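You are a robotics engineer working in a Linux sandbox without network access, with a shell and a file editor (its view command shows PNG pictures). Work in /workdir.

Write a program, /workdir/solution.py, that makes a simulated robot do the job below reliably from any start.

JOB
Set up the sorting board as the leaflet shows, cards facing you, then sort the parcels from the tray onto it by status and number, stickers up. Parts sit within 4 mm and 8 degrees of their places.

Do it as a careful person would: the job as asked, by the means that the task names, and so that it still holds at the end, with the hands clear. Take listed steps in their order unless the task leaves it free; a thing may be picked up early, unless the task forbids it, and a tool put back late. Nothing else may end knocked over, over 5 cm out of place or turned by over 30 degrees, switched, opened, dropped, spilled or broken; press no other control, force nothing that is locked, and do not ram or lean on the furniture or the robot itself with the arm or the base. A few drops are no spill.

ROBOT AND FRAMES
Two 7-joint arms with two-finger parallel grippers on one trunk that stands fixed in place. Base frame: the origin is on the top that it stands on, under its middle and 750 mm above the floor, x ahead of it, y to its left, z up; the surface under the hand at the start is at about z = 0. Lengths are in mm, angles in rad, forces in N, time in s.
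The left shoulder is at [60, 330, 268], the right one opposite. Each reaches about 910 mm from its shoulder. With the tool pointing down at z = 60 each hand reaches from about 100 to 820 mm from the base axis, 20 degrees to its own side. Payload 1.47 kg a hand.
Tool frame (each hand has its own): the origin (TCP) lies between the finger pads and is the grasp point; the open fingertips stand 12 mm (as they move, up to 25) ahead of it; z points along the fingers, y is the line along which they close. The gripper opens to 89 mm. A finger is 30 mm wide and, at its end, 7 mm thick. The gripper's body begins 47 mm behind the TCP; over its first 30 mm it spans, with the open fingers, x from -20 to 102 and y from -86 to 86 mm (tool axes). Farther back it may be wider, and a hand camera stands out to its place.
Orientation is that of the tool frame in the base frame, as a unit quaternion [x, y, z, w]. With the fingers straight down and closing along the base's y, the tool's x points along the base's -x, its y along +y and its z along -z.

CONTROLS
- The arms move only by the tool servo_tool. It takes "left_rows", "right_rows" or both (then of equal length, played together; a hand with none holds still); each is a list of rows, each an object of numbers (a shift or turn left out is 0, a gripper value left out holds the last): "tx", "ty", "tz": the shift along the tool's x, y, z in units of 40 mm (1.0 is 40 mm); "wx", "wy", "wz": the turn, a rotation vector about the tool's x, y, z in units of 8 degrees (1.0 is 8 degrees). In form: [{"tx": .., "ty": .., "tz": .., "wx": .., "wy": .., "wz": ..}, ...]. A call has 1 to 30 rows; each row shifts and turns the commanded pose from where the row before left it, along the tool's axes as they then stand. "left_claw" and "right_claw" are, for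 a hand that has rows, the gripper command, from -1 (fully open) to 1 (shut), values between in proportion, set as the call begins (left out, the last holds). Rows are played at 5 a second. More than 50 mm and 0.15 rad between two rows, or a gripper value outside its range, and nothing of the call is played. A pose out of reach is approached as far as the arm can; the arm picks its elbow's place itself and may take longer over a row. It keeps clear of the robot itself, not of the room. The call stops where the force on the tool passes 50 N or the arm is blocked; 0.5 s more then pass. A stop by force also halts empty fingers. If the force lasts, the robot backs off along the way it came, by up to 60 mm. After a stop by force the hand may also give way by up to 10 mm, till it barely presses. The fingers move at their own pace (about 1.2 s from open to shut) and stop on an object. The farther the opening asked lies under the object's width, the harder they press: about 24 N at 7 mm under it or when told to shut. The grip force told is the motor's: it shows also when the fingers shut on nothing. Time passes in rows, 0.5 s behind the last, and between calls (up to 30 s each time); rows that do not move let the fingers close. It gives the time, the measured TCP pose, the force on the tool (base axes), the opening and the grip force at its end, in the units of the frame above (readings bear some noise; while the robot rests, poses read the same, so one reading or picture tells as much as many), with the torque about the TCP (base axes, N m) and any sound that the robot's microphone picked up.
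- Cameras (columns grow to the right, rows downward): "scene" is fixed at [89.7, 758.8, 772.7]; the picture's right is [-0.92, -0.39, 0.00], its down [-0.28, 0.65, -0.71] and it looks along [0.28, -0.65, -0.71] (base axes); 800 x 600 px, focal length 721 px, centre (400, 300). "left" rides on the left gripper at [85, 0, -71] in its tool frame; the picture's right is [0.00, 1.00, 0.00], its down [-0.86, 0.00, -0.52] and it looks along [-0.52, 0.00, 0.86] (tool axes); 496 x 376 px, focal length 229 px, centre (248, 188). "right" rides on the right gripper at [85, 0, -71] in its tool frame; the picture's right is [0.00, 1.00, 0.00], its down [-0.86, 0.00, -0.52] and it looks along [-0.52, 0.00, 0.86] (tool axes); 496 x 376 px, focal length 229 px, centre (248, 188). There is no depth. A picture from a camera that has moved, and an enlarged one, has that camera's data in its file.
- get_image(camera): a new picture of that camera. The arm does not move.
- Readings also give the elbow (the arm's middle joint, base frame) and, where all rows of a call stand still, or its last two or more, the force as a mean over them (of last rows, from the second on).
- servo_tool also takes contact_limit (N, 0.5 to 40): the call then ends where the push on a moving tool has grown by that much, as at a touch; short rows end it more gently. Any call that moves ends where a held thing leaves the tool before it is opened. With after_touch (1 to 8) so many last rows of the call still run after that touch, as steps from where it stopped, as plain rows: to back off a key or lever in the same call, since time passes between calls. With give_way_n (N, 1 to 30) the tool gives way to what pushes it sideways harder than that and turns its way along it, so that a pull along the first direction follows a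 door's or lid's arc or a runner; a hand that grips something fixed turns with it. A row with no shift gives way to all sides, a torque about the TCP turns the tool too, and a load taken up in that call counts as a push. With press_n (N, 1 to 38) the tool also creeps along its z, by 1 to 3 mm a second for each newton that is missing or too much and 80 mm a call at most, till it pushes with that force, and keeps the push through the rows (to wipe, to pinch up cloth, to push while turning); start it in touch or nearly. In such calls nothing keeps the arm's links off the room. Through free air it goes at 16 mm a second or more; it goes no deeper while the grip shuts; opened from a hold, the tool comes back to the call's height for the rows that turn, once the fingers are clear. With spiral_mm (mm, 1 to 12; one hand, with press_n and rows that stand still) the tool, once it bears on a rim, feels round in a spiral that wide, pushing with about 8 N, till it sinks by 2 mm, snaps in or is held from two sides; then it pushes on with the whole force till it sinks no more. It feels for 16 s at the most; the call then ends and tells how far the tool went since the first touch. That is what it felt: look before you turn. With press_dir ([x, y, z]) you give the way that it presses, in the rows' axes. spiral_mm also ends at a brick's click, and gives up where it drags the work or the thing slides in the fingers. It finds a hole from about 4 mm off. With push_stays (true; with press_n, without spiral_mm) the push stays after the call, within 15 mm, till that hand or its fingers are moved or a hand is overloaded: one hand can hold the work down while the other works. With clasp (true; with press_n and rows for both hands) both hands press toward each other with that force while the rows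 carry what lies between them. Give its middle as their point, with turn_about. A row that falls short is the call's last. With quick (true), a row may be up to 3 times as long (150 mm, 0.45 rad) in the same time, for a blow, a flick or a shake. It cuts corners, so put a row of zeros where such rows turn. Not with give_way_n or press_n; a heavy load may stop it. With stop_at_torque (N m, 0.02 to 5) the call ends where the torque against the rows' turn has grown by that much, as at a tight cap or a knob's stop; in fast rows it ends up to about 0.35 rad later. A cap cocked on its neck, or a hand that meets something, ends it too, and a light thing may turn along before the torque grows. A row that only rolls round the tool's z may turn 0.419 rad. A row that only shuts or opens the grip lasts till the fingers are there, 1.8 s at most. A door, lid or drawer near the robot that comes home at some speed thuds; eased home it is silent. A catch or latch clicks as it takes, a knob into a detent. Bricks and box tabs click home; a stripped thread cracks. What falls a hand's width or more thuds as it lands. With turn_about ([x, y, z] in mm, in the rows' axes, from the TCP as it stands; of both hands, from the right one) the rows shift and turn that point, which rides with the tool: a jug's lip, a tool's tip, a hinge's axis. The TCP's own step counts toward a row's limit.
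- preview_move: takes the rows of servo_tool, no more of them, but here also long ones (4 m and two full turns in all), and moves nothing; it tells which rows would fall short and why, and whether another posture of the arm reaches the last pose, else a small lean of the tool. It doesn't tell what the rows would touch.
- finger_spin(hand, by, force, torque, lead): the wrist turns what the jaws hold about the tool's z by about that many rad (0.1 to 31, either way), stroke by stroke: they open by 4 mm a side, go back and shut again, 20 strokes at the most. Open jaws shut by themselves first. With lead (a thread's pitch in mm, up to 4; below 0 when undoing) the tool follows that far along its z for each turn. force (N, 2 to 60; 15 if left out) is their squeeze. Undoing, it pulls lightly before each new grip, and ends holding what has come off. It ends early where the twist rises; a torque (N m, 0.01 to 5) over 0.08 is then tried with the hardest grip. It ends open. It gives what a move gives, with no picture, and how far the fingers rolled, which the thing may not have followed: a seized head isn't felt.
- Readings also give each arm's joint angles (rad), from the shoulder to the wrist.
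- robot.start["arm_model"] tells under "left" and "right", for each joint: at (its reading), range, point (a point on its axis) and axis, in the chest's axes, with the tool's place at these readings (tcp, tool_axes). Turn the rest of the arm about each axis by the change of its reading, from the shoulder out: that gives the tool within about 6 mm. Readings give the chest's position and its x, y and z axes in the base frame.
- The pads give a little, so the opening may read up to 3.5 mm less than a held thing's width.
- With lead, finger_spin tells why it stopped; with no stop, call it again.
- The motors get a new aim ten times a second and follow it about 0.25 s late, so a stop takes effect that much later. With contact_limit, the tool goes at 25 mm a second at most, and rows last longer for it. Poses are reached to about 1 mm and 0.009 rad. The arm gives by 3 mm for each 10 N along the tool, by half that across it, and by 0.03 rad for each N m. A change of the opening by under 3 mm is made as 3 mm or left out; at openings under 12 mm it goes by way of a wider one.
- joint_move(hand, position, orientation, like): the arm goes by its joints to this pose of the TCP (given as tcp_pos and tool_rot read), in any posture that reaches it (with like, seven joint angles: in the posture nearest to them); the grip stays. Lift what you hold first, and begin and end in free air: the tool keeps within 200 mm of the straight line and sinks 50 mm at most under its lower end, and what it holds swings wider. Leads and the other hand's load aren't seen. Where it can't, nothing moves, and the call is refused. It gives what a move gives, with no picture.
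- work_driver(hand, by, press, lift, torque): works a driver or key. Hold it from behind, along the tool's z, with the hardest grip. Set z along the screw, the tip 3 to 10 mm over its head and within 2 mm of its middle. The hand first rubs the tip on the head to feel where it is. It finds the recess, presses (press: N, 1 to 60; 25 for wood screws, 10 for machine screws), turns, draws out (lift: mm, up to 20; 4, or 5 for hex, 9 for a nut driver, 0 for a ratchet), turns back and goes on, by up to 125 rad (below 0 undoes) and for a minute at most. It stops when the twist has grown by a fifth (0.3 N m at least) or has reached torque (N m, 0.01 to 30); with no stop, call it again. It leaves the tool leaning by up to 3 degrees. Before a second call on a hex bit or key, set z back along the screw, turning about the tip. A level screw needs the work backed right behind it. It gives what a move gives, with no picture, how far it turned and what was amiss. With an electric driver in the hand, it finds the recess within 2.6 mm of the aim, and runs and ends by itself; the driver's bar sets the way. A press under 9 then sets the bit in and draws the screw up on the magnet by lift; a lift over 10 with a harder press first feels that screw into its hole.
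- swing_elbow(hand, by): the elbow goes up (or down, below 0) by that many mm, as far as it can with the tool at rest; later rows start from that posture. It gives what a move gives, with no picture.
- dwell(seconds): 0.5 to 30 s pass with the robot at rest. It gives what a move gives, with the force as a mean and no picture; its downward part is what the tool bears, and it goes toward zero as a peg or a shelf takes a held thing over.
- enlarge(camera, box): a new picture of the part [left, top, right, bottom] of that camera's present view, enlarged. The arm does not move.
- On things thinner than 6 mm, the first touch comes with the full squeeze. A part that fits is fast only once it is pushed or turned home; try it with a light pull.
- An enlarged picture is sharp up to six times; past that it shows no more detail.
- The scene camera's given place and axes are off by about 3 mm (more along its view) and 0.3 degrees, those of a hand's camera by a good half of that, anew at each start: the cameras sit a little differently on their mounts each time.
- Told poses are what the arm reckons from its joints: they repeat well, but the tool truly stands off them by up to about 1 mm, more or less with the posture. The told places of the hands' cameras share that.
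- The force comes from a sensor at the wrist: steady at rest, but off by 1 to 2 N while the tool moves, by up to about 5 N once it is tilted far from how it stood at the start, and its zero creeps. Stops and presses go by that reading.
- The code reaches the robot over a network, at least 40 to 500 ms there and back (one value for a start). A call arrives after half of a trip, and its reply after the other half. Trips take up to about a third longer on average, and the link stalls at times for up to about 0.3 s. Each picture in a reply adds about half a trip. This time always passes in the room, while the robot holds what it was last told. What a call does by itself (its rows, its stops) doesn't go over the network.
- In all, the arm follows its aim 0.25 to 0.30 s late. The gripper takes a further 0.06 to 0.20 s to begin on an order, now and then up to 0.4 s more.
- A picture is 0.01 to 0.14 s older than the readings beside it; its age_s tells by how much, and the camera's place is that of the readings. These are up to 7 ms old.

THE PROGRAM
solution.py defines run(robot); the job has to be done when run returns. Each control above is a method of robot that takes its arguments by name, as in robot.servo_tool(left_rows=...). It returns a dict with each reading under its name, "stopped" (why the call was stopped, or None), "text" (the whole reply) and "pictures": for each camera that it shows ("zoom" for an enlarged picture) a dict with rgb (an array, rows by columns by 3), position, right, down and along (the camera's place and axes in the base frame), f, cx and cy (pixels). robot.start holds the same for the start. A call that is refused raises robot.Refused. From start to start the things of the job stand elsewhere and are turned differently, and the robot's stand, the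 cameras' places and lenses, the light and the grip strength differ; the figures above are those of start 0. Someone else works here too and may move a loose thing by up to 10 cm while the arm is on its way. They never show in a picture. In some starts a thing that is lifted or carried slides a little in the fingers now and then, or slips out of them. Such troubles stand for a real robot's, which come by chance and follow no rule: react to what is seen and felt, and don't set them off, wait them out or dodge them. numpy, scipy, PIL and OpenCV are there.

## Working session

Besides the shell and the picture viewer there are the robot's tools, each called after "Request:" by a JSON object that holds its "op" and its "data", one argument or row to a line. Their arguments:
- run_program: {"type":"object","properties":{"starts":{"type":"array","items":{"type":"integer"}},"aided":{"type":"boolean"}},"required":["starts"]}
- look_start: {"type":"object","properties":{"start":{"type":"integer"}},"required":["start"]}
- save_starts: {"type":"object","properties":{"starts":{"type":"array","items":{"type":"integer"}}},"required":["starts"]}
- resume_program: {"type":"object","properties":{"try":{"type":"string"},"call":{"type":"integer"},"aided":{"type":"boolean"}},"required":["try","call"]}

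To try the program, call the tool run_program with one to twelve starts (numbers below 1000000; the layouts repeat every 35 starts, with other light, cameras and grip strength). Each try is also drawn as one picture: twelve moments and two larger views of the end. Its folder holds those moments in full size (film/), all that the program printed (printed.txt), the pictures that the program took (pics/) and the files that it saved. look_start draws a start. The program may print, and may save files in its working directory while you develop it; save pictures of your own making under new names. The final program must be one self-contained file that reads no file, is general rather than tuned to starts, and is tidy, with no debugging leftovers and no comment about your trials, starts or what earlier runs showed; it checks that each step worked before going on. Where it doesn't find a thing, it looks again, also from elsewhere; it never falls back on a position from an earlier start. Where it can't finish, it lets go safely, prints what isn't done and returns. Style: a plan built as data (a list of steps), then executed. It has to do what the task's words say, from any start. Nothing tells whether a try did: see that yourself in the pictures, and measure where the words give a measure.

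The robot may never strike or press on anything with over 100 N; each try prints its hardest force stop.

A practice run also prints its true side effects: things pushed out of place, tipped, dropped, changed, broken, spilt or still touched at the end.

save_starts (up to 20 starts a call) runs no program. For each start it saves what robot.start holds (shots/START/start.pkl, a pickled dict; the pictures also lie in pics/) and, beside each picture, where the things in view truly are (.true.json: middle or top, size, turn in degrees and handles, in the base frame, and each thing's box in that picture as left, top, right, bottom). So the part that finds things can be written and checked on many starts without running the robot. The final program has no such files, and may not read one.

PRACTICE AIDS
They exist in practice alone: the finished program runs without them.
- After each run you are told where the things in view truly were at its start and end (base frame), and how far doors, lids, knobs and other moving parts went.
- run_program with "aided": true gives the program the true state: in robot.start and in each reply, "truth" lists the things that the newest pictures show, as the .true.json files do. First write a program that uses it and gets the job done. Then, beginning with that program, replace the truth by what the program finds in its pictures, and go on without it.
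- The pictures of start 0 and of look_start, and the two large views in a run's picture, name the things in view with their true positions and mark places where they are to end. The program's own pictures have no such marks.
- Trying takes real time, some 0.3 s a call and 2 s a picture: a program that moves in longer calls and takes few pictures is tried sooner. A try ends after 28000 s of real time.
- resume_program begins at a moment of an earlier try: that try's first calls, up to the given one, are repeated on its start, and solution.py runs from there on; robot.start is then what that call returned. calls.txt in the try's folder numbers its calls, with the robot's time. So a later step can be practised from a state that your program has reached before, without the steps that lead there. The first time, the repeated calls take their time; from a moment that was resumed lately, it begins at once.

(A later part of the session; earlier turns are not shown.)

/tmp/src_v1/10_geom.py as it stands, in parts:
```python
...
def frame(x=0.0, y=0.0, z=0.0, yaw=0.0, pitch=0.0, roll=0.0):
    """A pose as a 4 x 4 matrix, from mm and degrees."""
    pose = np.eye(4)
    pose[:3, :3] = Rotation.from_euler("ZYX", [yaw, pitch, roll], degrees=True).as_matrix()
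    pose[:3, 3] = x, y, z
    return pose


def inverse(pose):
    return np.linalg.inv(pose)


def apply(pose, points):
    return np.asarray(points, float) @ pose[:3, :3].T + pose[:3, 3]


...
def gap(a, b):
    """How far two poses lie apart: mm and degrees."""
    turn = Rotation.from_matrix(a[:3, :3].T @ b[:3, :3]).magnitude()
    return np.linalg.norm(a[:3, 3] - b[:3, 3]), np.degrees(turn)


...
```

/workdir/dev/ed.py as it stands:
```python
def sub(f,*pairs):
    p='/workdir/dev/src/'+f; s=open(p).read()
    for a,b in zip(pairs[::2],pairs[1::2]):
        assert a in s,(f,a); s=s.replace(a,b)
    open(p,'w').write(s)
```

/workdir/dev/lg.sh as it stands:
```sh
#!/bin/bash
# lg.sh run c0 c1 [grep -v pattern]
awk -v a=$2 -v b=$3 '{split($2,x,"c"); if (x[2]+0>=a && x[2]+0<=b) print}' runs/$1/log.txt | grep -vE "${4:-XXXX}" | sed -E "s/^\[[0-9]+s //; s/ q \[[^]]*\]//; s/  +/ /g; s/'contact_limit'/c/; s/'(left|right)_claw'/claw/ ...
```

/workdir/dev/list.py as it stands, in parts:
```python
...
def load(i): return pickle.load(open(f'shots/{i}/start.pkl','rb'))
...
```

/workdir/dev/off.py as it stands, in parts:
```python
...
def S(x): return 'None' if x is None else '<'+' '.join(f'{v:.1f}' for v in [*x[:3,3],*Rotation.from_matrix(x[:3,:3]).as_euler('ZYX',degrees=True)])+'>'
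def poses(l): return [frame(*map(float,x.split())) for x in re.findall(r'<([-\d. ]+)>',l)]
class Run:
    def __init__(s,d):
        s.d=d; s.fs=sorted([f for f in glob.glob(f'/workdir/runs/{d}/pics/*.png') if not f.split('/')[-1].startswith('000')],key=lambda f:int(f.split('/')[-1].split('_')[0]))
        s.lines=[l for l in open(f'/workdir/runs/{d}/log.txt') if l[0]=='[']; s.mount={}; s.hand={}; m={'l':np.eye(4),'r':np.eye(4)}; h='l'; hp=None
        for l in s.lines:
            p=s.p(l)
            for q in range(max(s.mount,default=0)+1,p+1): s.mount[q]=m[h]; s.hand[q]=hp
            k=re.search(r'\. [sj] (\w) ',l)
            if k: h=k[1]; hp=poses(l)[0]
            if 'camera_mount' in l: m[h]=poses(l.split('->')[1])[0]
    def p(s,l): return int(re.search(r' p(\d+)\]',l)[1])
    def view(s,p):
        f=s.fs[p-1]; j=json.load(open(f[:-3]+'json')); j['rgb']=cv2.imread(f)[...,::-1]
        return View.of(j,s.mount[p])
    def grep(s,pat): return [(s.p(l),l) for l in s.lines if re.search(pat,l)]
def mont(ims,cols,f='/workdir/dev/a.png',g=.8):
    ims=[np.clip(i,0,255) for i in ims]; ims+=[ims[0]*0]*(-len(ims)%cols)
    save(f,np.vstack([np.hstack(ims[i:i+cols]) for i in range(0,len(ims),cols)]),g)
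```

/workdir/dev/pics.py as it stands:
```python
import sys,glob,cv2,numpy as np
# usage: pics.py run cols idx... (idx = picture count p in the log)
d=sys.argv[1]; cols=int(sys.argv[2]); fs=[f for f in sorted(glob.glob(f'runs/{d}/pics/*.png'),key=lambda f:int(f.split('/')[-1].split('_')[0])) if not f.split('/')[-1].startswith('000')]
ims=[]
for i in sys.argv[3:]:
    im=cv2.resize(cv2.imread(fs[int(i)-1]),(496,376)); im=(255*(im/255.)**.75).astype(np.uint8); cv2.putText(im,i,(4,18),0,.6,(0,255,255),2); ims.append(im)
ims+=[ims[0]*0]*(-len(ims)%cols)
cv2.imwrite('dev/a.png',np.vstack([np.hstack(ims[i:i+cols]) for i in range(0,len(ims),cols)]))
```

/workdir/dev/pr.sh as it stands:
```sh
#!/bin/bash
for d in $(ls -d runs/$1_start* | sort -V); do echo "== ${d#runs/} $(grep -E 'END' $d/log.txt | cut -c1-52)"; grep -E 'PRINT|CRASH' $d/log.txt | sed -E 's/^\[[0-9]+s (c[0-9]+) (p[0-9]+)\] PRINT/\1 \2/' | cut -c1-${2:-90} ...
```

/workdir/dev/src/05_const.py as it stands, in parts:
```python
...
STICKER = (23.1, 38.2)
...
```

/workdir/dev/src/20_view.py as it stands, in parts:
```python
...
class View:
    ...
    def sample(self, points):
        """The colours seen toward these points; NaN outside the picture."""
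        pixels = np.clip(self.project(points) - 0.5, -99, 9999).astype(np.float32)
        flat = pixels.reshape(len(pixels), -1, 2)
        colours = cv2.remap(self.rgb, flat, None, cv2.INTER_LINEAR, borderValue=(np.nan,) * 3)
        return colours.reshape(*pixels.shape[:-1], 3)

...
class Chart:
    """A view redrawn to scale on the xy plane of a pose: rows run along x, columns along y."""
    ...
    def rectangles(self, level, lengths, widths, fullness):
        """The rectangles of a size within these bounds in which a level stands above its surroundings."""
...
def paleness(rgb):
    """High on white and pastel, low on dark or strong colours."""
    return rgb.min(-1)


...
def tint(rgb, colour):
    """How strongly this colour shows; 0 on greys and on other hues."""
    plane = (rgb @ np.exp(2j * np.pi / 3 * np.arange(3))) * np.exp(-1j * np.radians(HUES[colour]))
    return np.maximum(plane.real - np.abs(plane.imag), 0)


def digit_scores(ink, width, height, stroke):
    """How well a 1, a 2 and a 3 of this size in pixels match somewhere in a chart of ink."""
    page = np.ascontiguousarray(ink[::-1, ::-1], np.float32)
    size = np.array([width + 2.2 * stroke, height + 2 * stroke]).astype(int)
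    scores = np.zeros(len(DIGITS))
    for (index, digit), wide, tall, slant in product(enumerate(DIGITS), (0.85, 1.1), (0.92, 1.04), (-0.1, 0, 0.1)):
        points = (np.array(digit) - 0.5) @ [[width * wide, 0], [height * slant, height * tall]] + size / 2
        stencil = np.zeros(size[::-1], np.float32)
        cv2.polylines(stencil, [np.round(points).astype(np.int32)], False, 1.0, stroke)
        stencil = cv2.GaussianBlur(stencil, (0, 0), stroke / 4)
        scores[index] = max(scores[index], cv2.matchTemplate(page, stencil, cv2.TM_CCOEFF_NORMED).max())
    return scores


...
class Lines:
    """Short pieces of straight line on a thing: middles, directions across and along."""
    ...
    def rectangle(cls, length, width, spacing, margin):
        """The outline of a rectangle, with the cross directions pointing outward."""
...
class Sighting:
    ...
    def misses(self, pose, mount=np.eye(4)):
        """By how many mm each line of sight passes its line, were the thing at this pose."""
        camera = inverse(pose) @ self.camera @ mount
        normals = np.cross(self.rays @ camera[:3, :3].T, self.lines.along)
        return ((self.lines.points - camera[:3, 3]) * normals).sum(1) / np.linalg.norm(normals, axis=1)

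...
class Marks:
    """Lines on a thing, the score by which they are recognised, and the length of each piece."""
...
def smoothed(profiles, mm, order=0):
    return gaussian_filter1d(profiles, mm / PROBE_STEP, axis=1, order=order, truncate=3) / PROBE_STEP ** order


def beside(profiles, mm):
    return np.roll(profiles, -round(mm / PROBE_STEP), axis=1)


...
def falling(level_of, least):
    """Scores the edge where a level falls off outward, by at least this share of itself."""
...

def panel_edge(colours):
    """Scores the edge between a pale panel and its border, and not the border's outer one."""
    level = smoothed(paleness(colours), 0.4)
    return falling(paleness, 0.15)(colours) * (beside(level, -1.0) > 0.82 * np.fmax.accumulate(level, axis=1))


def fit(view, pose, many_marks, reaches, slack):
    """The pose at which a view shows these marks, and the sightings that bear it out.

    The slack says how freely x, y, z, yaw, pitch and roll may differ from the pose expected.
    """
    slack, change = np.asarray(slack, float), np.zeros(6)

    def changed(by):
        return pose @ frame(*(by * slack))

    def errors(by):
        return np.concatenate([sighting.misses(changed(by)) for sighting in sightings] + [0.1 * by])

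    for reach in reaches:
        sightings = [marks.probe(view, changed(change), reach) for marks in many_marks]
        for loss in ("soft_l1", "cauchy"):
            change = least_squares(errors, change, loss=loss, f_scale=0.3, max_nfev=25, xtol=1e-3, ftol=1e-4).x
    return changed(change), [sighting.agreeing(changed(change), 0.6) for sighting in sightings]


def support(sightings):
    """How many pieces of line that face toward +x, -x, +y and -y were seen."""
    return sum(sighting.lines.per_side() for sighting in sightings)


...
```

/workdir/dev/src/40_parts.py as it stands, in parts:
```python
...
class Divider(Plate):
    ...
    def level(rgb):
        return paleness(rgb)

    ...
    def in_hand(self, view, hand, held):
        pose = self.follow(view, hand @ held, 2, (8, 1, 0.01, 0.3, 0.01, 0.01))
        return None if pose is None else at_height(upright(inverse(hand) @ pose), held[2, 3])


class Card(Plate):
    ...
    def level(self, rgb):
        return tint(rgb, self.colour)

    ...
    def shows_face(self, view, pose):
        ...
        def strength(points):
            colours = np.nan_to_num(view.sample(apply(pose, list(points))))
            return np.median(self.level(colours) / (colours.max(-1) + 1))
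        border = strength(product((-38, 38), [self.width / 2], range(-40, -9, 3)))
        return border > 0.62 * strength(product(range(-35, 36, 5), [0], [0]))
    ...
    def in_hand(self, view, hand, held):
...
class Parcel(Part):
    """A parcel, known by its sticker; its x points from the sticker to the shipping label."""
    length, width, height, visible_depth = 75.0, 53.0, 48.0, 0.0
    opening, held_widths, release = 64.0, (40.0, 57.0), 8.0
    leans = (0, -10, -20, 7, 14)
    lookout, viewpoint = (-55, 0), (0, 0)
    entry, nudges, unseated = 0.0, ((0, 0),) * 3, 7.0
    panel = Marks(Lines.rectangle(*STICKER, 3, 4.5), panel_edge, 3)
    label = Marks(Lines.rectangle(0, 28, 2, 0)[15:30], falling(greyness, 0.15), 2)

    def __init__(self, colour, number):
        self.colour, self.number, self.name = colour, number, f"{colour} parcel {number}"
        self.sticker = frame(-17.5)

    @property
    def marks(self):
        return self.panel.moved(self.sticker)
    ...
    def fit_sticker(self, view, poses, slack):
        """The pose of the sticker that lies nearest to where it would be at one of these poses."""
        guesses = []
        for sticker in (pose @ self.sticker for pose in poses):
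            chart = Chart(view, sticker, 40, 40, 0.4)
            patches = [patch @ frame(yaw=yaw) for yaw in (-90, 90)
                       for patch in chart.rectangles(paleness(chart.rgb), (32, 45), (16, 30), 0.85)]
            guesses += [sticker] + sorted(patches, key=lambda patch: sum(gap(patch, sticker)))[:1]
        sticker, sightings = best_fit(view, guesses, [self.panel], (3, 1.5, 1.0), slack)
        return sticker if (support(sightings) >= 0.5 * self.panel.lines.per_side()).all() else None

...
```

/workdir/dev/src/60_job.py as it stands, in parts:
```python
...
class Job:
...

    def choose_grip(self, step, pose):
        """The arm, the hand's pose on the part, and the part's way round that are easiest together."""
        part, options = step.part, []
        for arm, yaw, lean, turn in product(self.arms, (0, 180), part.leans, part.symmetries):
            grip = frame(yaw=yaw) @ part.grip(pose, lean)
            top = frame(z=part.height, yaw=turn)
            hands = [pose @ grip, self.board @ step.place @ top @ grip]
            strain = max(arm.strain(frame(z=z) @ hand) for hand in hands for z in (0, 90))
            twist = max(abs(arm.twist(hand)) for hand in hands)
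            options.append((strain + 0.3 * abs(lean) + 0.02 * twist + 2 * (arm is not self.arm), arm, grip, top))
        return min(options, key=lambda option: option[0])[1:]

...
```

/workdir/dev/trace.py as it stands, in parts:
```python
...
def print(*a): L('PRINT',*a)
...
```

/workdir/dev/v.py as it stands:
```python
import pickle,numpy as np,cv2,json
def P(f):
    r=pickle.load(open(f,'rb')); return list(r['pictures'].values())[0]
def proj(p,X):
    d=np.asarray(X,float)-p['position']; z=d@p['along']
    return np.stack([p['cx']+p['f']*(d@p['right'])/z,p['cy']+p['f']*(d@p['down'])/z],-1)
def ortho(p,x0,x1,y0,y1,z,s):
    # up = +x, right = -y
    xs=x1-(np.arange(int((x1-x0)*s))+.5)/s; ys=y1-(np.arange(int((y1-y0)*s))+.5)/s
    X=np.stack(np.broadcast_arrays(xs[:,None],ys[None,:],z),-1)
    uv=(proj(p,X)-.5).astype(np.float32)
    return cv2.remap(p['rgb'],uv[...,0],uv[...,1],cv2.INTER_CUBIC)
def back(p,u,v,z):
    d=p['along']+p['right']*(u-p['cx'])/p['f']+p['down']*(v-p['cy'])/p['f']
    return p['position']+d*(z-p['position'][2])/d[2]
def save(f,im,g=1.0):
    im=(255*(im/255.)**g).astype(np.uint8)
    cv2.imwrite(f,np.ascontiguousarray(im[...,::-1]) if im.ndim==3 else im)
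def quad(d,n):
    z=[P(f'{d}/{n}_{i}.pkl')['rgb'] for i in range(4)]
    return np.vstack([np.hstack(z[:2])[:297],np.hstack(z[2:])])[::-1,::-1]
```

```bash
cd /workdir && for s in 1 2 4 5 6 7 9 11 14 27 28 29; do echo "$s $(grep camera_mount runs/013_start$s/log.txt | sed -E 's/.*-> //; s/ 0.0 0.0>//' | tr '\n' ' ') T$(grep -m1 'TRUTH sorting' runs/013_start$s/log.txt | awk '{print $7,$8}') $(grep -m3 'inspect' runs/013_start$s/log.txt | grep -oE 'board <[^ ]+ [^ ]+ [^ ]+' | tr '\n' ' ' | sed 's/board//g')"; done; grep -h '\. j ' runs/013_start28/log.txt | grep -oE ' j .|q \[.*' | paste - - | head -12;  python3 dev/pics.py 013_start2 3 22 23 24
```

```text
1 (<-1.4 1.4 0.2 0.0 -0.1 0.0>, <355.5 -3.5 1.2 -0.8) (<-0.7 2.5 0.4 0.0 0.0 0.2>, <356.4 -1.6 0.2 -0.7)  T356.0 -2.0  <356.2 -1.7 0.0  <356.0 -1.6 0.2  <356.1 -2.2 0.5 
2 (<0.5 1.8 -0.1 -0.0 -0.0 0.2>, <277.4 -1.4 3.2 -2.7) (<0.7 -3.8 -0.4 -0.0 -0.0 -0.0>, <277.0 0.1 -3.4 -2.6)  T276.0 -1.0  <278.8 0.3 -2.9  <278.9 0.2 -2.9  <278.8 0.2 -3.0 
4 (<1.6 0.3 0.1 -0.1 -0.0 -0.1>, <359.0 9.2 -0.3 0.2) (<-2.5 2.2 0.3 0.1 -0.1 0.2>, <360.1 10.5 0.7 -0.3)  T360.0 11.0  <358.1 10.6 0.2  <359.1 10.6 0.5  <359.9 10.5 0.6 
5 (<0.2 -1.1 -0.4 -0.0 0.0 -0.0>, <370.2 7.9 -1.0 3.5) (<-1.0 -0.1 -0.2 -0.1 -0.2 -0.0>, <371.2 7.1 0.2 3.5)  T370.0 7.0  <370.4 7.5 0.0  <370.6 7.4 0.3  <370.8 7.6 0.5 
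6 (<-1.4 0.9 -0.1 -0.0 -0.2 -0.0>, <310.6 26.5 -3.8 90.6) (<-0.9 0.4 -0.2 0.1 0.1 0.0>, <310.8 28.7 -2.9 90.4)  T310.0 28.0  <311.6 28.8 -2.4  <311.5 28.6 -2.4  <311.5 29.0 -2.7 
7 (<0.3 0.5 0.9 0.1 0.1 -0.1>, <335.6 -187.7 1.1 -0.1) (<-0.7 0.1 -0.2 -0.0 -0.1 0.1>, <335.4 -186.2 -2.3 -0.2)  T336.0 -187.0  <336.1 -186.9 -2.1  <336.1 -186.9 -2.4  <336.0 -186.7 -2.3 
9 (<-0.6 -0.2 0.2 -0.0 -0.1 -0.3>, <358.9 -0.7 -0.1 -0.4) (<-1.5 -0.5 0.1 0.1 0.0 -0.1>, <360.2 0.2 0.9 -0.4)  T360.0 0.0  <359.1 0.2 0.6  <359.2 0.0 0.5  <359.2 0.4 0.5 
11 (<1.1 0.3 -0.3 0.0 0.1 0.1>, <285.3 -6.0 0.1 92.1) (<-1.1 0.9 0.7 -0.1 -0.2 -0.1>, <285.0 -5.5 0.8 92.5)  T285.0 -5.0  <285.5 -5.8 0.5  <285.5 -5.8 0.7  <285.3 -5.5 0.8 
14 (<0.7 -0.9 0.2 0.1 0.2 -0.1>, <326.3 -186.7 -1.8 -1.0) (<1.5 1.6 0.3 -0.0 0.1 -0.0>, <325.9 -185.9 0.6 -1.3)  T326.0 -186.0  <325.3 -185.6 0.5  <325.2 -185.6 0.6  <324.9 -185.3 0.6 
27 (<-2.0 -1.1 -0.5 0.0 -0.1 0.1>, <321.4 -44.9 -3.5 -1.1) (<1.1 1.2 0.3 -0.1 -0.0 -0.1>, <323.0 -45.3 0.4 -1.0)  T324.0 55.0  <322.5 -44.9 0.1  <322.3 -45.0 0.5  <322.5 -45.2 0.3 
28 (<-1.0 -2.1 -0.9 0.1 0.2 0.1>, <375.4 4.1 -0.8 0.5) (<-0.6 -0.6 0.1 -0.1 -0.2 0.1>, <375.0 1.7 -0.2 0.6)  T376.0 4.0  <375.5 1.4 -0.0  <375.2 1.8 0.0  <375.2 1.8 0.1 
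29 (<-1.2 0.0 -0.2 0.1 0.1 0.1>, <298.0 3.3 -1.6 3.1) (<1.0 3.4 0.6 0.1 0.1 -0.0>, <297.7 4.7 4.3 3.2)  T298.0 4.0  <297.6 4.4 4.2  <295.5 4.5 3.9  <295.6 4.5 3.9 
 j l	q [-0.1 -0.6 -0.2  2.2 -0.1  1.5 -0.3]
 j r	q [-0.1 -0.6 -0.2  2.2 -0.1  1.5 -0.3]
 j l	q [-0.1 -0.6 -0.2  2.2 -0.1  1.5 -0.3]
 j r	q [-0.1 -0.6 -0.2  2.2 -0.1  1.5 -0.3]
 j r	q [-0.1 -0.6 -0.2  2.2 -0.1  1.5 -0.3]
 j r	q [-0.1 -0.6 -0.2  2.2 -0.1  1.5 -0.3]
 j r	q [-0.1 -0.6 -0.2  2.2 -0.1  1.5 -0.3]
 j l	q [-0.1 -0.6 -0.2  2.2 -0.1  1.5 -0.3]
 j r	q [-0.1 -0.6 -0.2  2.2 -0.1  1.5 -0.3]
 j l	q [-0.1 -0.6 -0.2  2.2 -0.1  1.5 -0.3]
 j r	q [-0.1 -0.6 -0.2  2.2 -0.1  1.5 -0.3]
 j l	q [-0.1 -0.6 -0.2  2.2 -0.1  1.5 -0.3]
```

View /workdir/dev/a.png

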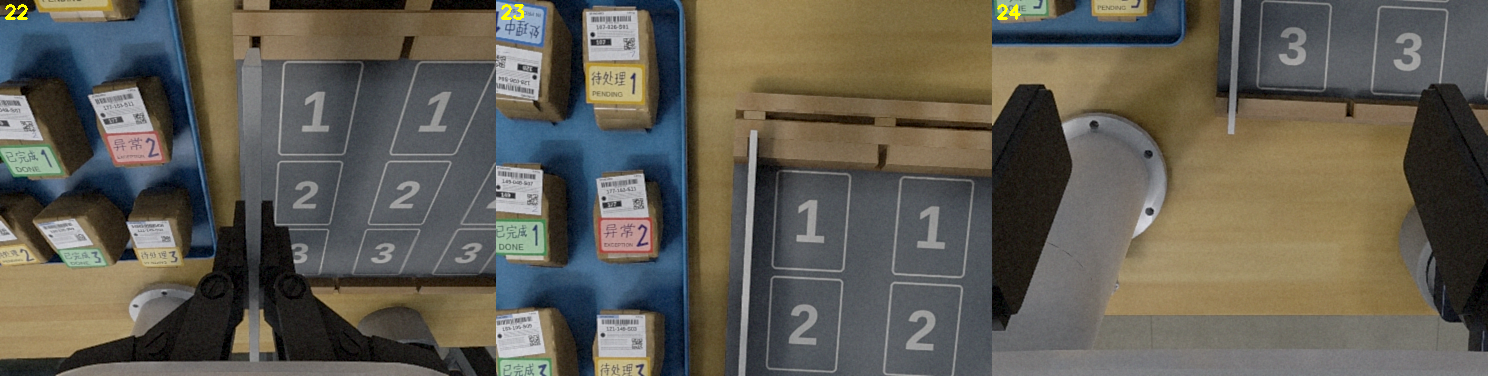

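```bash
cd /workdir && python3 - <<'E'
import pickle,glob,re,numpy as np
s=pickle.load(open('shots/0/start.pkl','rb'))
print(s['arm_model']['right']['range'])
for h in 'lr':
    Q=np.array([[float(x) for x in m.split()] for f in glob.glob('runs/013_*/log.txt') for m in re.findall(r'\. s %s .* q \[([^\]]*)\]'%h,open(f).read())])
    print(h,np.percentile(Q,[0,5,50,95,100],axis=0).round(1).tolist())
E
grep -ho 'joint [0-9] at its end\|too far[a-z ]*\|beyond[a-z ]*' runs/013_*/log.txt | sort | uniq -c
grep -E ' c6(2[2-9]|3[01]) .* \. ' runs/013_start14/log.txt | sed -E 's/  +/ /g' | cut -c1-260; grep -E ' c49[6-9] .* (\.|REF)' runs/013_start6/log.txt | sed -E 's/  +/ /g' | cut -c1-200
```

```text
[[-3.05433, 3.05433], [-2.02458, 2.05949], [-3.05433, 3.05433], [-0.05236, 3.15905], [-3.05433, 3.05433], [-1.65806, 3.10669], [-3.05433, 3.05433]]
l [[-2.0, -1.7, -2.2, 0.4, -1.6, 0.1, -2.8], [-0.1, -1.3, -1.5, 1.6, -1.2, 0.5, -1.4], [0.7, -0.2, -0.3, 2.4, -0.1, 1.0, 0.6], [2.3, 0.7, 0.8, 3.0, 0.4, 1.6, 2.2], [2.9, 1.1, 2.4, 3.1, 0.9, 2.5, 3.1]]
r [[-1.3, -1.7, -2.8, 0.4, -1.6, 0.0, -2.6], [-0.1, -1.4, -1.7, 1.4, -1.3, 0.5, -1.9], [0.8, -0.2, -0.4, 2.3, -0.2, 0.9, 0.3], [2.7, 0.7, 0.7, 2.8, 0.3, 1.7, 1.6], [3.1, 1.6, 2.9, 3.1, 0.7, 2.7, 3.1]]
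     28 joint 1 at its end
[984s c625 p208] . s l 2 <180.7 -234.3 360.7 0.0 -23.9 -0.0> F [-0.5 0.4 -0.7] w 88.80 q [ 2.3 0.5 -1.1 1.3 0.1 1.4 1.3]
[987s c626 p208] . s l 18 <282.0 177.0 358.7 -0.1 -9.5 -0.5> F [-1.5 0.4 -1.3] w 88.80 q [ 2.1 -1.2 -0.6 2.3 -0.8 2. 1.6] the left upper arm leant on something, up to 23 N stops so far: 1 stopped in row 12 (left hand): the arm was blocked (upper arm on somethi
[988s c627 p208] . s l 4 <351.5 213.4 381.1 0.1 -24.1 0.1> F [-0.9 0.1 -1.4] w 88.80 q [ 2. -1.3 -0.5 2.3 -1. 2. 1.4] the left upper arm leant on something, up to 23 N stops so far: 1
[991s c631 p211] . s l 8 <350.5 298.8 373.5 -0.4 -15.7 0.0> F [-1.2 0.4 -1.7] w 88.80 q [ 1.9 -1.5 -0.5 2.3 -1. 2.2 1.2] the left forearm leant on something, up to 36 N stops so far: 2 stopped in row 4 (left hand): the arm was blocked; the commanded pose is no
[821s c498 p179] . s r 2 <112.4 -69.6 359.9 0.1 -23.9 0.1> F [ 0.5 0.2 -0.3] w 88.90 q [-0.9 0.8 2.8 2.3 -0.6 1.8 2. ]
[824s c499 p179] . s r 12 <349.7 -450.3 360.8 -0.2 -0.3 0.1> F [0.4 0.3 0.1] w 88.90 q [-1.2 1.6 2.7 2. -1. 2.6 1. ]
[824s c499 p179] REFUSED joint_move it found no way there; nothing moved
```

View /workdir/runs/013_start14/film.png

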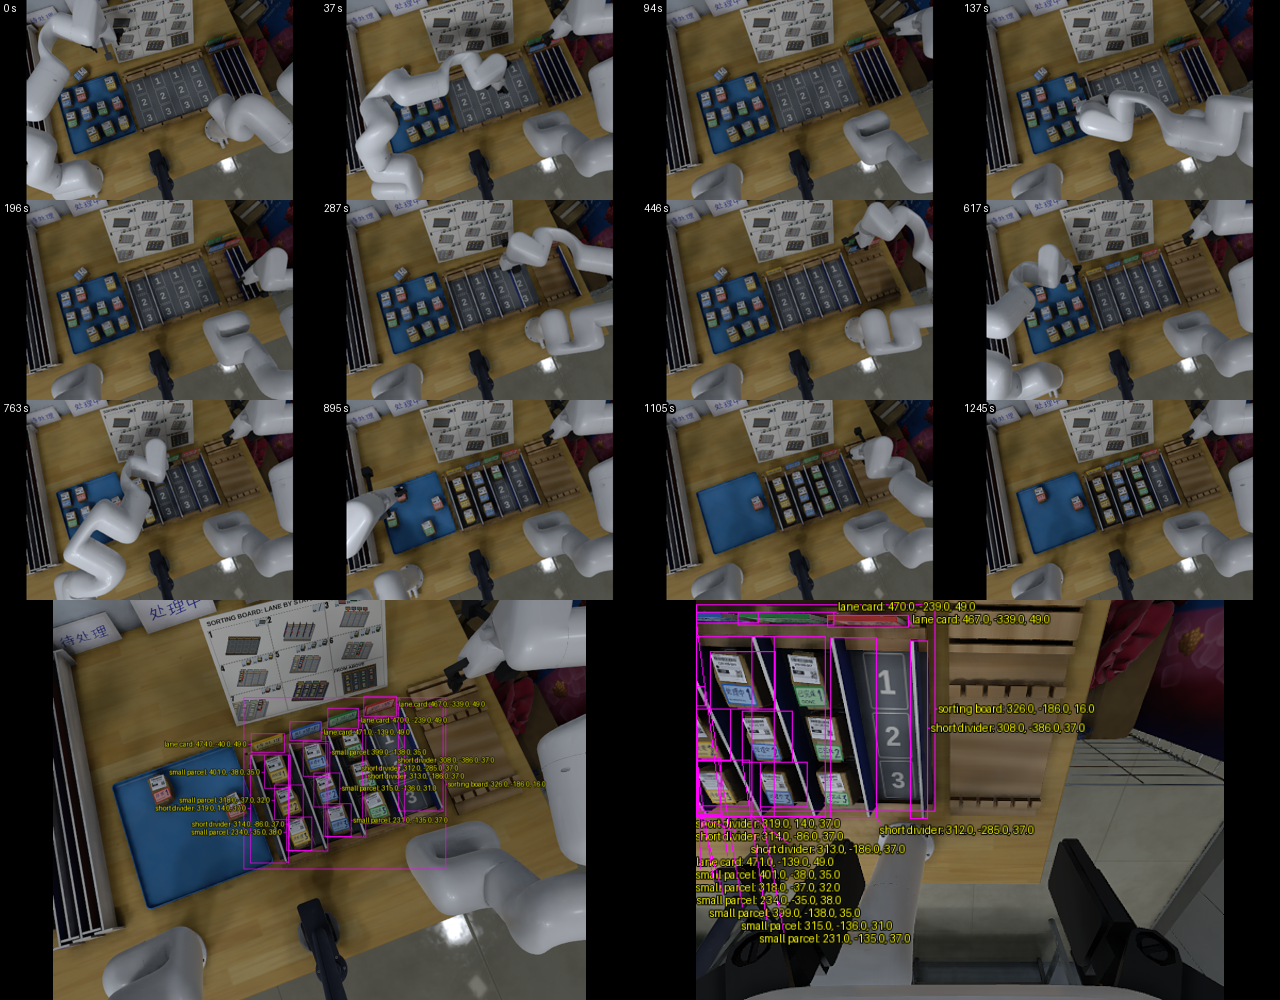

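```bash
cd /workdir && for a in "4 630 672" "11 598 640" "6 500 546" "14 660 714"; do set -- $a; echo "-- $1"; W=150 dev/lg.sh 013_start$1 $2 $3 | grep -E 'choose|lower|TOUCH' | head -3 | sed 's/choose_grip//'; done; echo; W=140 dev/lg.sh 013_start5 558 592 'search|bfit|TRUTH (sh|la|so)| fit|claw'| cut -c1-135; python3 dev/pics.py 013_start5 3 185 186 196; cp dev/a.png dev/b.png;  python3 dev/pics.py 013_start29 3 118 119 126; python3 -c "
import cv2,numpy as np; cv2.imwrite('dev/a.png',np.vstack([cv2.imread('dev/b.png'),cv2.imread('dev/a.png')]))"
```

```text
-- 4
c634 p214]  green parcel 1 <352.8 368.9 40.9 -0.6 0 0> -> (left, <0 0 -7.9 0 0 0>, <0 0 37.9 0 0 0>)
c649 p217] . s l 12 {c: 4} <422.3 -41.6 47.5 0.3 2.2 0> F [-0.4 -0.2 1.3] w 46.90 stopped in row 4 TOUCH
c649 p217] lower <421.8 -40.8 38.6 0.2 2.6 0> 9 -> 8.88
-- 11
c601 p209]  green parcel 1 <353.8 370.3 41.3 -0.9 0 0> -> (left, <0 0 -8 0 0 0>, <0 0 38.3 0 0 0>)
c616 p212] . s l 13 {c: 4} <333 60.4 47.5 92.1 2.6 -0.1> F [-0.1 0.1 1.3] w 46.90 stopped in row 3 TOUCH
c616 p212] lower <332.9 59.7 37.7 92.1 2.6 0> 9 -> 9.83
-- 6
c507 p182]  blue parcel 1 <660.8 404.1 35.2 64.3 0.1 -0.1> -> (left, <0 0 -2.2 180 0 0>, <0 0 32.2 0 0 0>)
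c522 p185] . s l 13 {c: 4} <260.5 98.5 49.5 -89.4 -0.2 0> F [-0.2 -0.3 0.7] w 52.40 stopped in row 3 TOUCH
c522 p185] lower <259.8 99.5 40.5 -89.4 0.2 0> 9 -> 9.04
-- 14
c675 p230]  red parcel 1 <462.5 249.8 38.1 2.1 0 0> -> (right, <0 0 -5.1 0 -20 0>, <0 0 35.1 0 0 0>)
c692 p233] . s r 13 {c: 4} <392.4 -438.1 55.8 -1.7 -19.3 -0.1> F [-1.5 -0.4 2.1] w 48.90 stops so far: 2 stopped in row 2 TOUCH
c692 p233] lower <391.6 -437.8 45.9 -1.5 -19.5 0> 9 -> 9.95

c558 p183] . s l 2 <460.3 450.2 93.4 1.1 0.1 0.3> F [-1. 0.1 0.2] w 88.80
c561 p184] . s l 2 <460.2 449.8 70.9 1.6 0.1 -0.2> F [-0.9 0.2 0. ] w 64.00
c562 p184] . s l 9 {c: 6} <460.7 450.6 32.3 1.1 0 0.3> F [-1. 0.4 0.5] w 64.00
c563 p184] pick red parcel 1 <460.3 450.5 41.2 1.4 0 -0.1> <0 0 -8 0 0 0> -> <460.4 450.2 40.8 1.4 0 0>
c564 p184] . s l 6 <460 450.8 134.6 1.1 0 0.3> F [-0.8 0. -0.5] w 49.20
c565 p184] . s l 22 <398 -139.9 137.2 3.2 -0.1 -0.1> F [-1.1 0.3 -0.6] w 49.20
c567 p185] . s l 4 <451.5 -136.6 135 3.7 0.2 0.5> F [-1. 0.4 -0.5] w 49.20
c568 p186] in_hand red parcel 1 <-0.3 -0.3 8.4 0.2 0 -0.3> -> <9.2 0 14.7 0 -3.1 0>
c569 p186] . s l 2 <441.1 -137.3 98.8 3.6 3 -0.1> F [-0.9 0.1 -0.6] w 49.20
c570 p186] . s l 12 {c: 6} <441.7 -137.4 47.4 3.6 3 0.1> F [-0.9 0.2 -0.4] w 49.20
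c571 p186] . s l 12 {c: 4} <442.4 -137.8 44.7 3.6 2.9 0.2> F [-1.3 0.3 1. ] w 49.20 stopped in row 6 TOUCH
c571 p186] lower <441.2 -137.8 38 3.6 3.1 0> 9 -> 6.75
c573 p186] . s l 5 <441.6 -136.7 134.8 3.6 2.9 0.1> F [-0.8 0.2 -0.2] w 57.40
c575 p186] . s l 6 <403.5 -137.8 300.3 0 -23.5 0> F [-1.3 0. 0. ] w 88.80
c578 p189] inspect red parcel 1 False board <370.6 8 -0.5 3.5 0 0> sticker <-18.8 -1.3 0 1.2 0 0>
c578 p189] PRINT red parcel 1: it doesn't sit in its place
c578 p189] >> put red parcel 1
c579 p189] . s l 3 <403.4 -137.9 300.2 0.1 -24 -0.1> F [-1.4 0. 0.2] w 88.80
c582 p192] inspect red parcel 1 False board <370.7 8 -0.6 3.5 0 0> sticker <-18.8 -1.3 0 1.2 0 0>
c583 p192] . s l 4 <402.9 -137.4 381.4 -0.2 -24.2 0.3> F [-1.5 0.1 0.3] w 88.80
c586 p195] find red parcel 1 -> <441.5 -135 51.7 4.6 0 0>
c586 p195] choose_grip red parcel 1 <441.5 -135 51.7 4.6 0 0> -> (left, <0 0 -8 0 0 0>, <0 0 37.4 0 0 0>)
c587 p195] . s l 8 <441.2 -135 134.5 4.7 -0.1 -0.1> F [-0.9 0.3 0. ] w 88.80
c588 p195] . s l 2 <441.5 -134.7 103.7 4.6 0.1 0.2> F [-0.7 0.2 0.1] w 88.80
c591 p196] . s l 2 <440.5 -134.9 80.8 4.6 0 0> F [-0.8 0. 0.3] w 64.00
c592 p196] . s l 9 {c: 6} <440.6 -136.5 71.3 4.6 0 0.2> F [-1.3 0. 1.7] w 64.00 stopped in row 5 TOUCH
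```

View /workdir/dev/a.png

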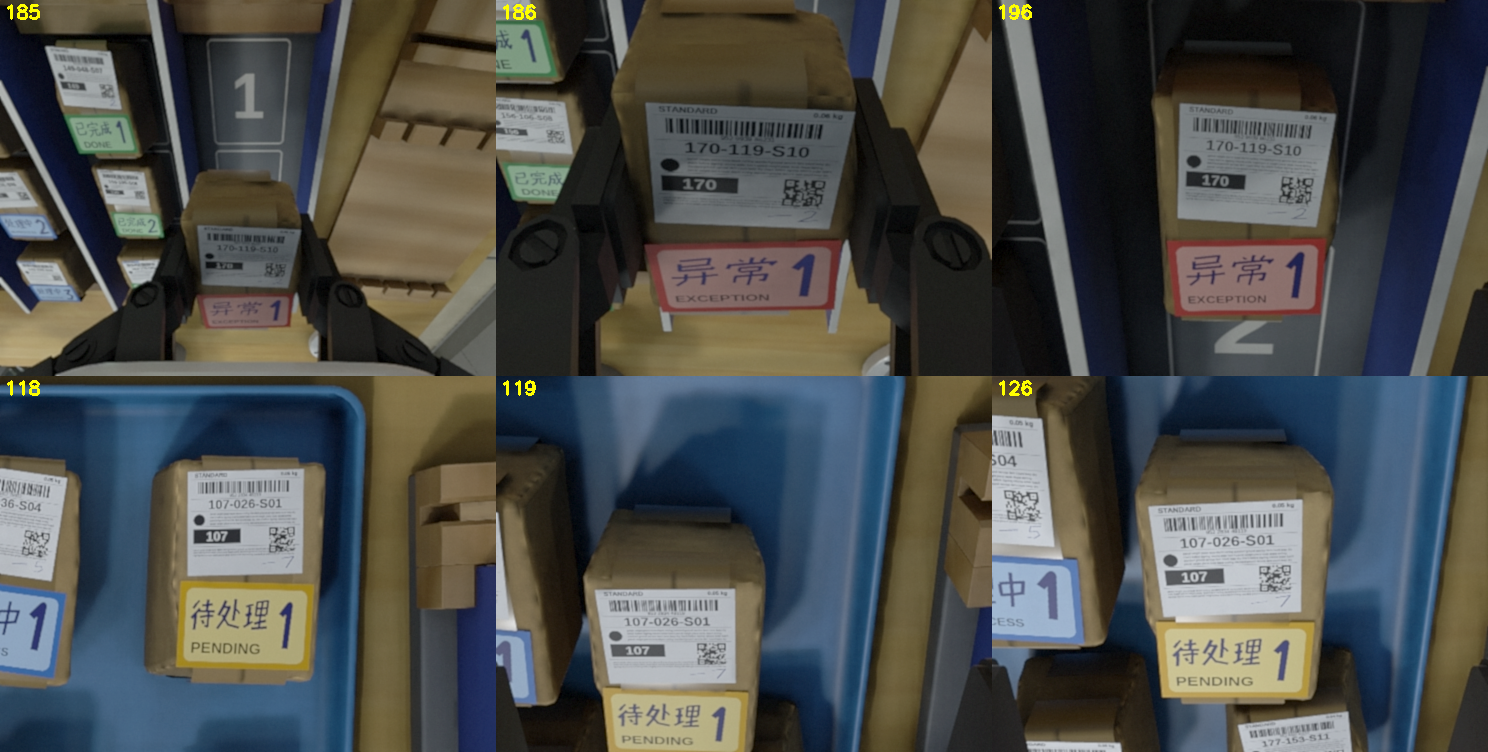

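```bash
cd /workdir/dev && cat > t3.py <<'E'
from off import *
R=Run('013_start5'); p=186; l=[l for q,l in R.grep('in_hand') if q==p][0]
part=Parcel('red',1); part.sticker=frame(-18.8); held=poses(l)[0]; H=R.hand[p]; v=R.view(p)
for z in (0,8,16):
    st=frame(z=-z)@H@held@part.sticker
    ch=Chart(v,st,40,40,.4)
    pa=[q@frame(yaw=y) for y in (-90,90) for q in ch.rectangles(paleness(ch.rgb),(32,45),(16,30),.85)]
    for g in [st]+sorted(pa,key=lambda q:sum(gap(q,st)))[:1]:
        r,s=fit(v,g,[part.panel],(3,1.5,1),(5,3,5,5,5,.5)); print(z,S(inverse(H)@g),S(inverse(H)@r),support(s),np.round(np.sqrt((s[0].misses(r)**2).mean()),2))
E
python3 t3.py
```

```text
0 <-19.1 -0.4 8.4 0.2 0.0 -0.3> <-9.4 -1.3 13.7 1.2 -3.2 0.4> [10 10  5  5] 0.04
0 <-18.4 0.8 8.4 2.6 0.0 -0.3> <-19.2 0.7 7.9 2.6 0.0 -0.4> [10 10  5  5] 0.01
8 <-19.1 -0.4 0.4 0.2 0.0 -0.3> <-12.2 0.7 4.8 6.4 -5.3 -1.1> [1 4 2 3] 0.14
8 <-31.9 0.9 0.4 2.8 0.0 -0.3> <-19.2 0.7 7.9 2.6 0.0 -0.4> [10 10  5  5] 0.01
16 <-19.0 -0.5 -7.6 0.2 0.0 -0.3> <-7.6 -0.2 -0.0 1.3 -11.0 0.0> [8 6 1 5] 0.16
16 <-45.5 5.2 -7.6 0.2 0.0 -0.3> <-39.8 4.6 -4.4 3.3 6.9 -0.8> [10 10  5  4] 0.13
```

```bash
cd /workdir/dev && cat >> t3.py <<'E'
st=H@held@part.sticker
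r,s=fit(v,st,[part.panel],(3,1.5,1),(5,3,5,5,5,.5))
ch=Chart(v,r,18,28,.1); im=ch.rgb[::-1,::-1].copy(); cv2.rectangle(im,(280-191,180-115),(280+191,180+115),(0,255,0),1); mont([im],1)
print(np.round(ch.rgb[170:190,430:510:5].mean(0)).astype(int).T)
E
python3 t3.py | tail -3
```

```text
[[ 77  88  99 103 104 108 110 111 108  94  97  95  83  65  86  95]
 [ 62  70  78  80  81  84  86  86  71  40  39  39  49  53  75  83]
 [ 71  74  80  80  79  81  82  82  69  38  37  37  37  34  55  61]]
```

View /workdir/dev/a.png

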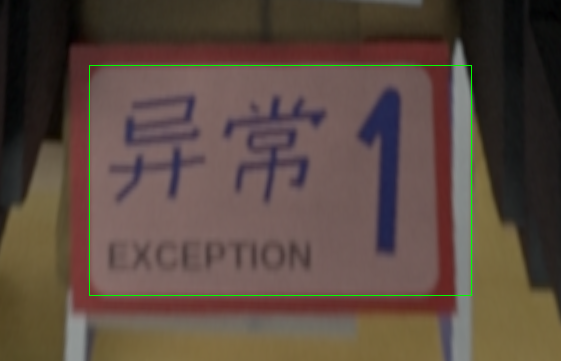

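```bash
cd /workdir/dev && python3 - <<'E'
from ed import sub
s=open('src/20_view.py').read()
a=s.index('def panel_edge'); b=s.index('def fit(')
s=s[:a]+'''def panel_edge(colour):
    """Scores the edge where a pale panel first gives way to a border of this colour."""
    def score(colours):
        pale, pure = smoothed(paleness(colours), 0.3), smoothed(purity(colours, colour), 0.3)
        on_panel = beside(pale, -1.0) > 0.82 * np.fmax.accumulate(pale, axis=1)
        at_border = beside(pure, 1.0) > 1.15 * beside(np.fmax.accumulate(pure, axis=1), -1.0)
        return falling(paleness, 0.15)(colours) * on_panel * at_border
    return score


'''+s[b:]
s=s.replace('''def digit_scores''','''def purity(rgb, colour):
    """The same, whatever the light."""
    return tint(rgb, colour) / (rgb.max(-1) + 1)


def digit_scores''')
open('src/20_view.py','w').write(s)
sub('40_parts.py','''    panel = Marks(Lines.rectangle(*STICKER, 3, 4.5), panel_edge, 3)
''','','''        self.sticker = frame(-17.5)
''','''        self.panel = Marks(Lines.rectangle(*STICKER, 3, 4.5), panel_edge(colour), 3)
        self.sticker = frame(-17.5)
''','''[sticker] + sorted(patches, key=lambda patch: sum(gap(patch, sticker)))[:1]''','''sorted(patches, key=lambda patch: sum(gap(patch, sticker)))[:1] + [sticker]''',
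'''            colours = np.nan_to_num(view.sample(apply(pose, list(points))))
            return np.median(self.level(colours) / (colours.max(-1) + 1))
''','''            return np.median(purity(np.nan_to_num(view.sample(apply(pose, list(points)))), self.colour))
''')
s=open('off.py').read()
s=s.replace("if 'camera_mount' in l:","if 'camera_mount' in l and '->' in l:")
open('off.py','w').write(s)
E
cat > t3.py <<'E'
from off import *
_b=best_fit; N=[]
def best_fit(*a):
    r=_b(*a); N.append(support(r[1])); return r
import off; off.best_fit=best_fit
for k in (1,4,5,9,11,14,28):
    R=Run(f'013_start{k}'); out=[]
    for p,l in R.grep(r'in_hand .*parcel'):
        w=l.split(); part=Parcel(w[4],int(w[6])); held=poses(l)[0]
        if abs(held[0,3])>3: continue
        h=part.in_hand(R.view(p),R.hand[p],held)
        if h is None: out.append(f'{p}None')
        elif abs(h[2,3]-held[2,3])>1.5 or N[-1].sum()<26: out.append(f'p{p} {w[4]}{w[6]} dz{h[2,3]-held[2,3]:.1f} {N[-1]}')
    print(k,*out)
E
python3 t3.py
```

```text
1 p231 red1 dz-3.8 [10 10  5  5]
4 p199 blue2 dz-2.5 [10 10  5  5]
5
9
11 p158 yellow1 dz-3.4 [10 10  5  5] p167 yellow2 dz-4.1 [10 10  5  5] p203 blue3 dz-4.9 [10 10  5  5] p244 green3 dz-4.8 [10 10  5  5] p253 red1 dz-5.9 [10 10  5  5]
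14 p129 yellow1 dz-5.4 [10 10  5  5] p203 green3 dz-5.4 [10 10  5  5] p205 green3 dz-6.9 [10 10  5  5] p251 red1 dz-3.1 [10 10  5  5]
28 p148 blue1 dz-4.7 [10 10  5  5] p175 green1 dz-5.3 [10 10  5  5]
```

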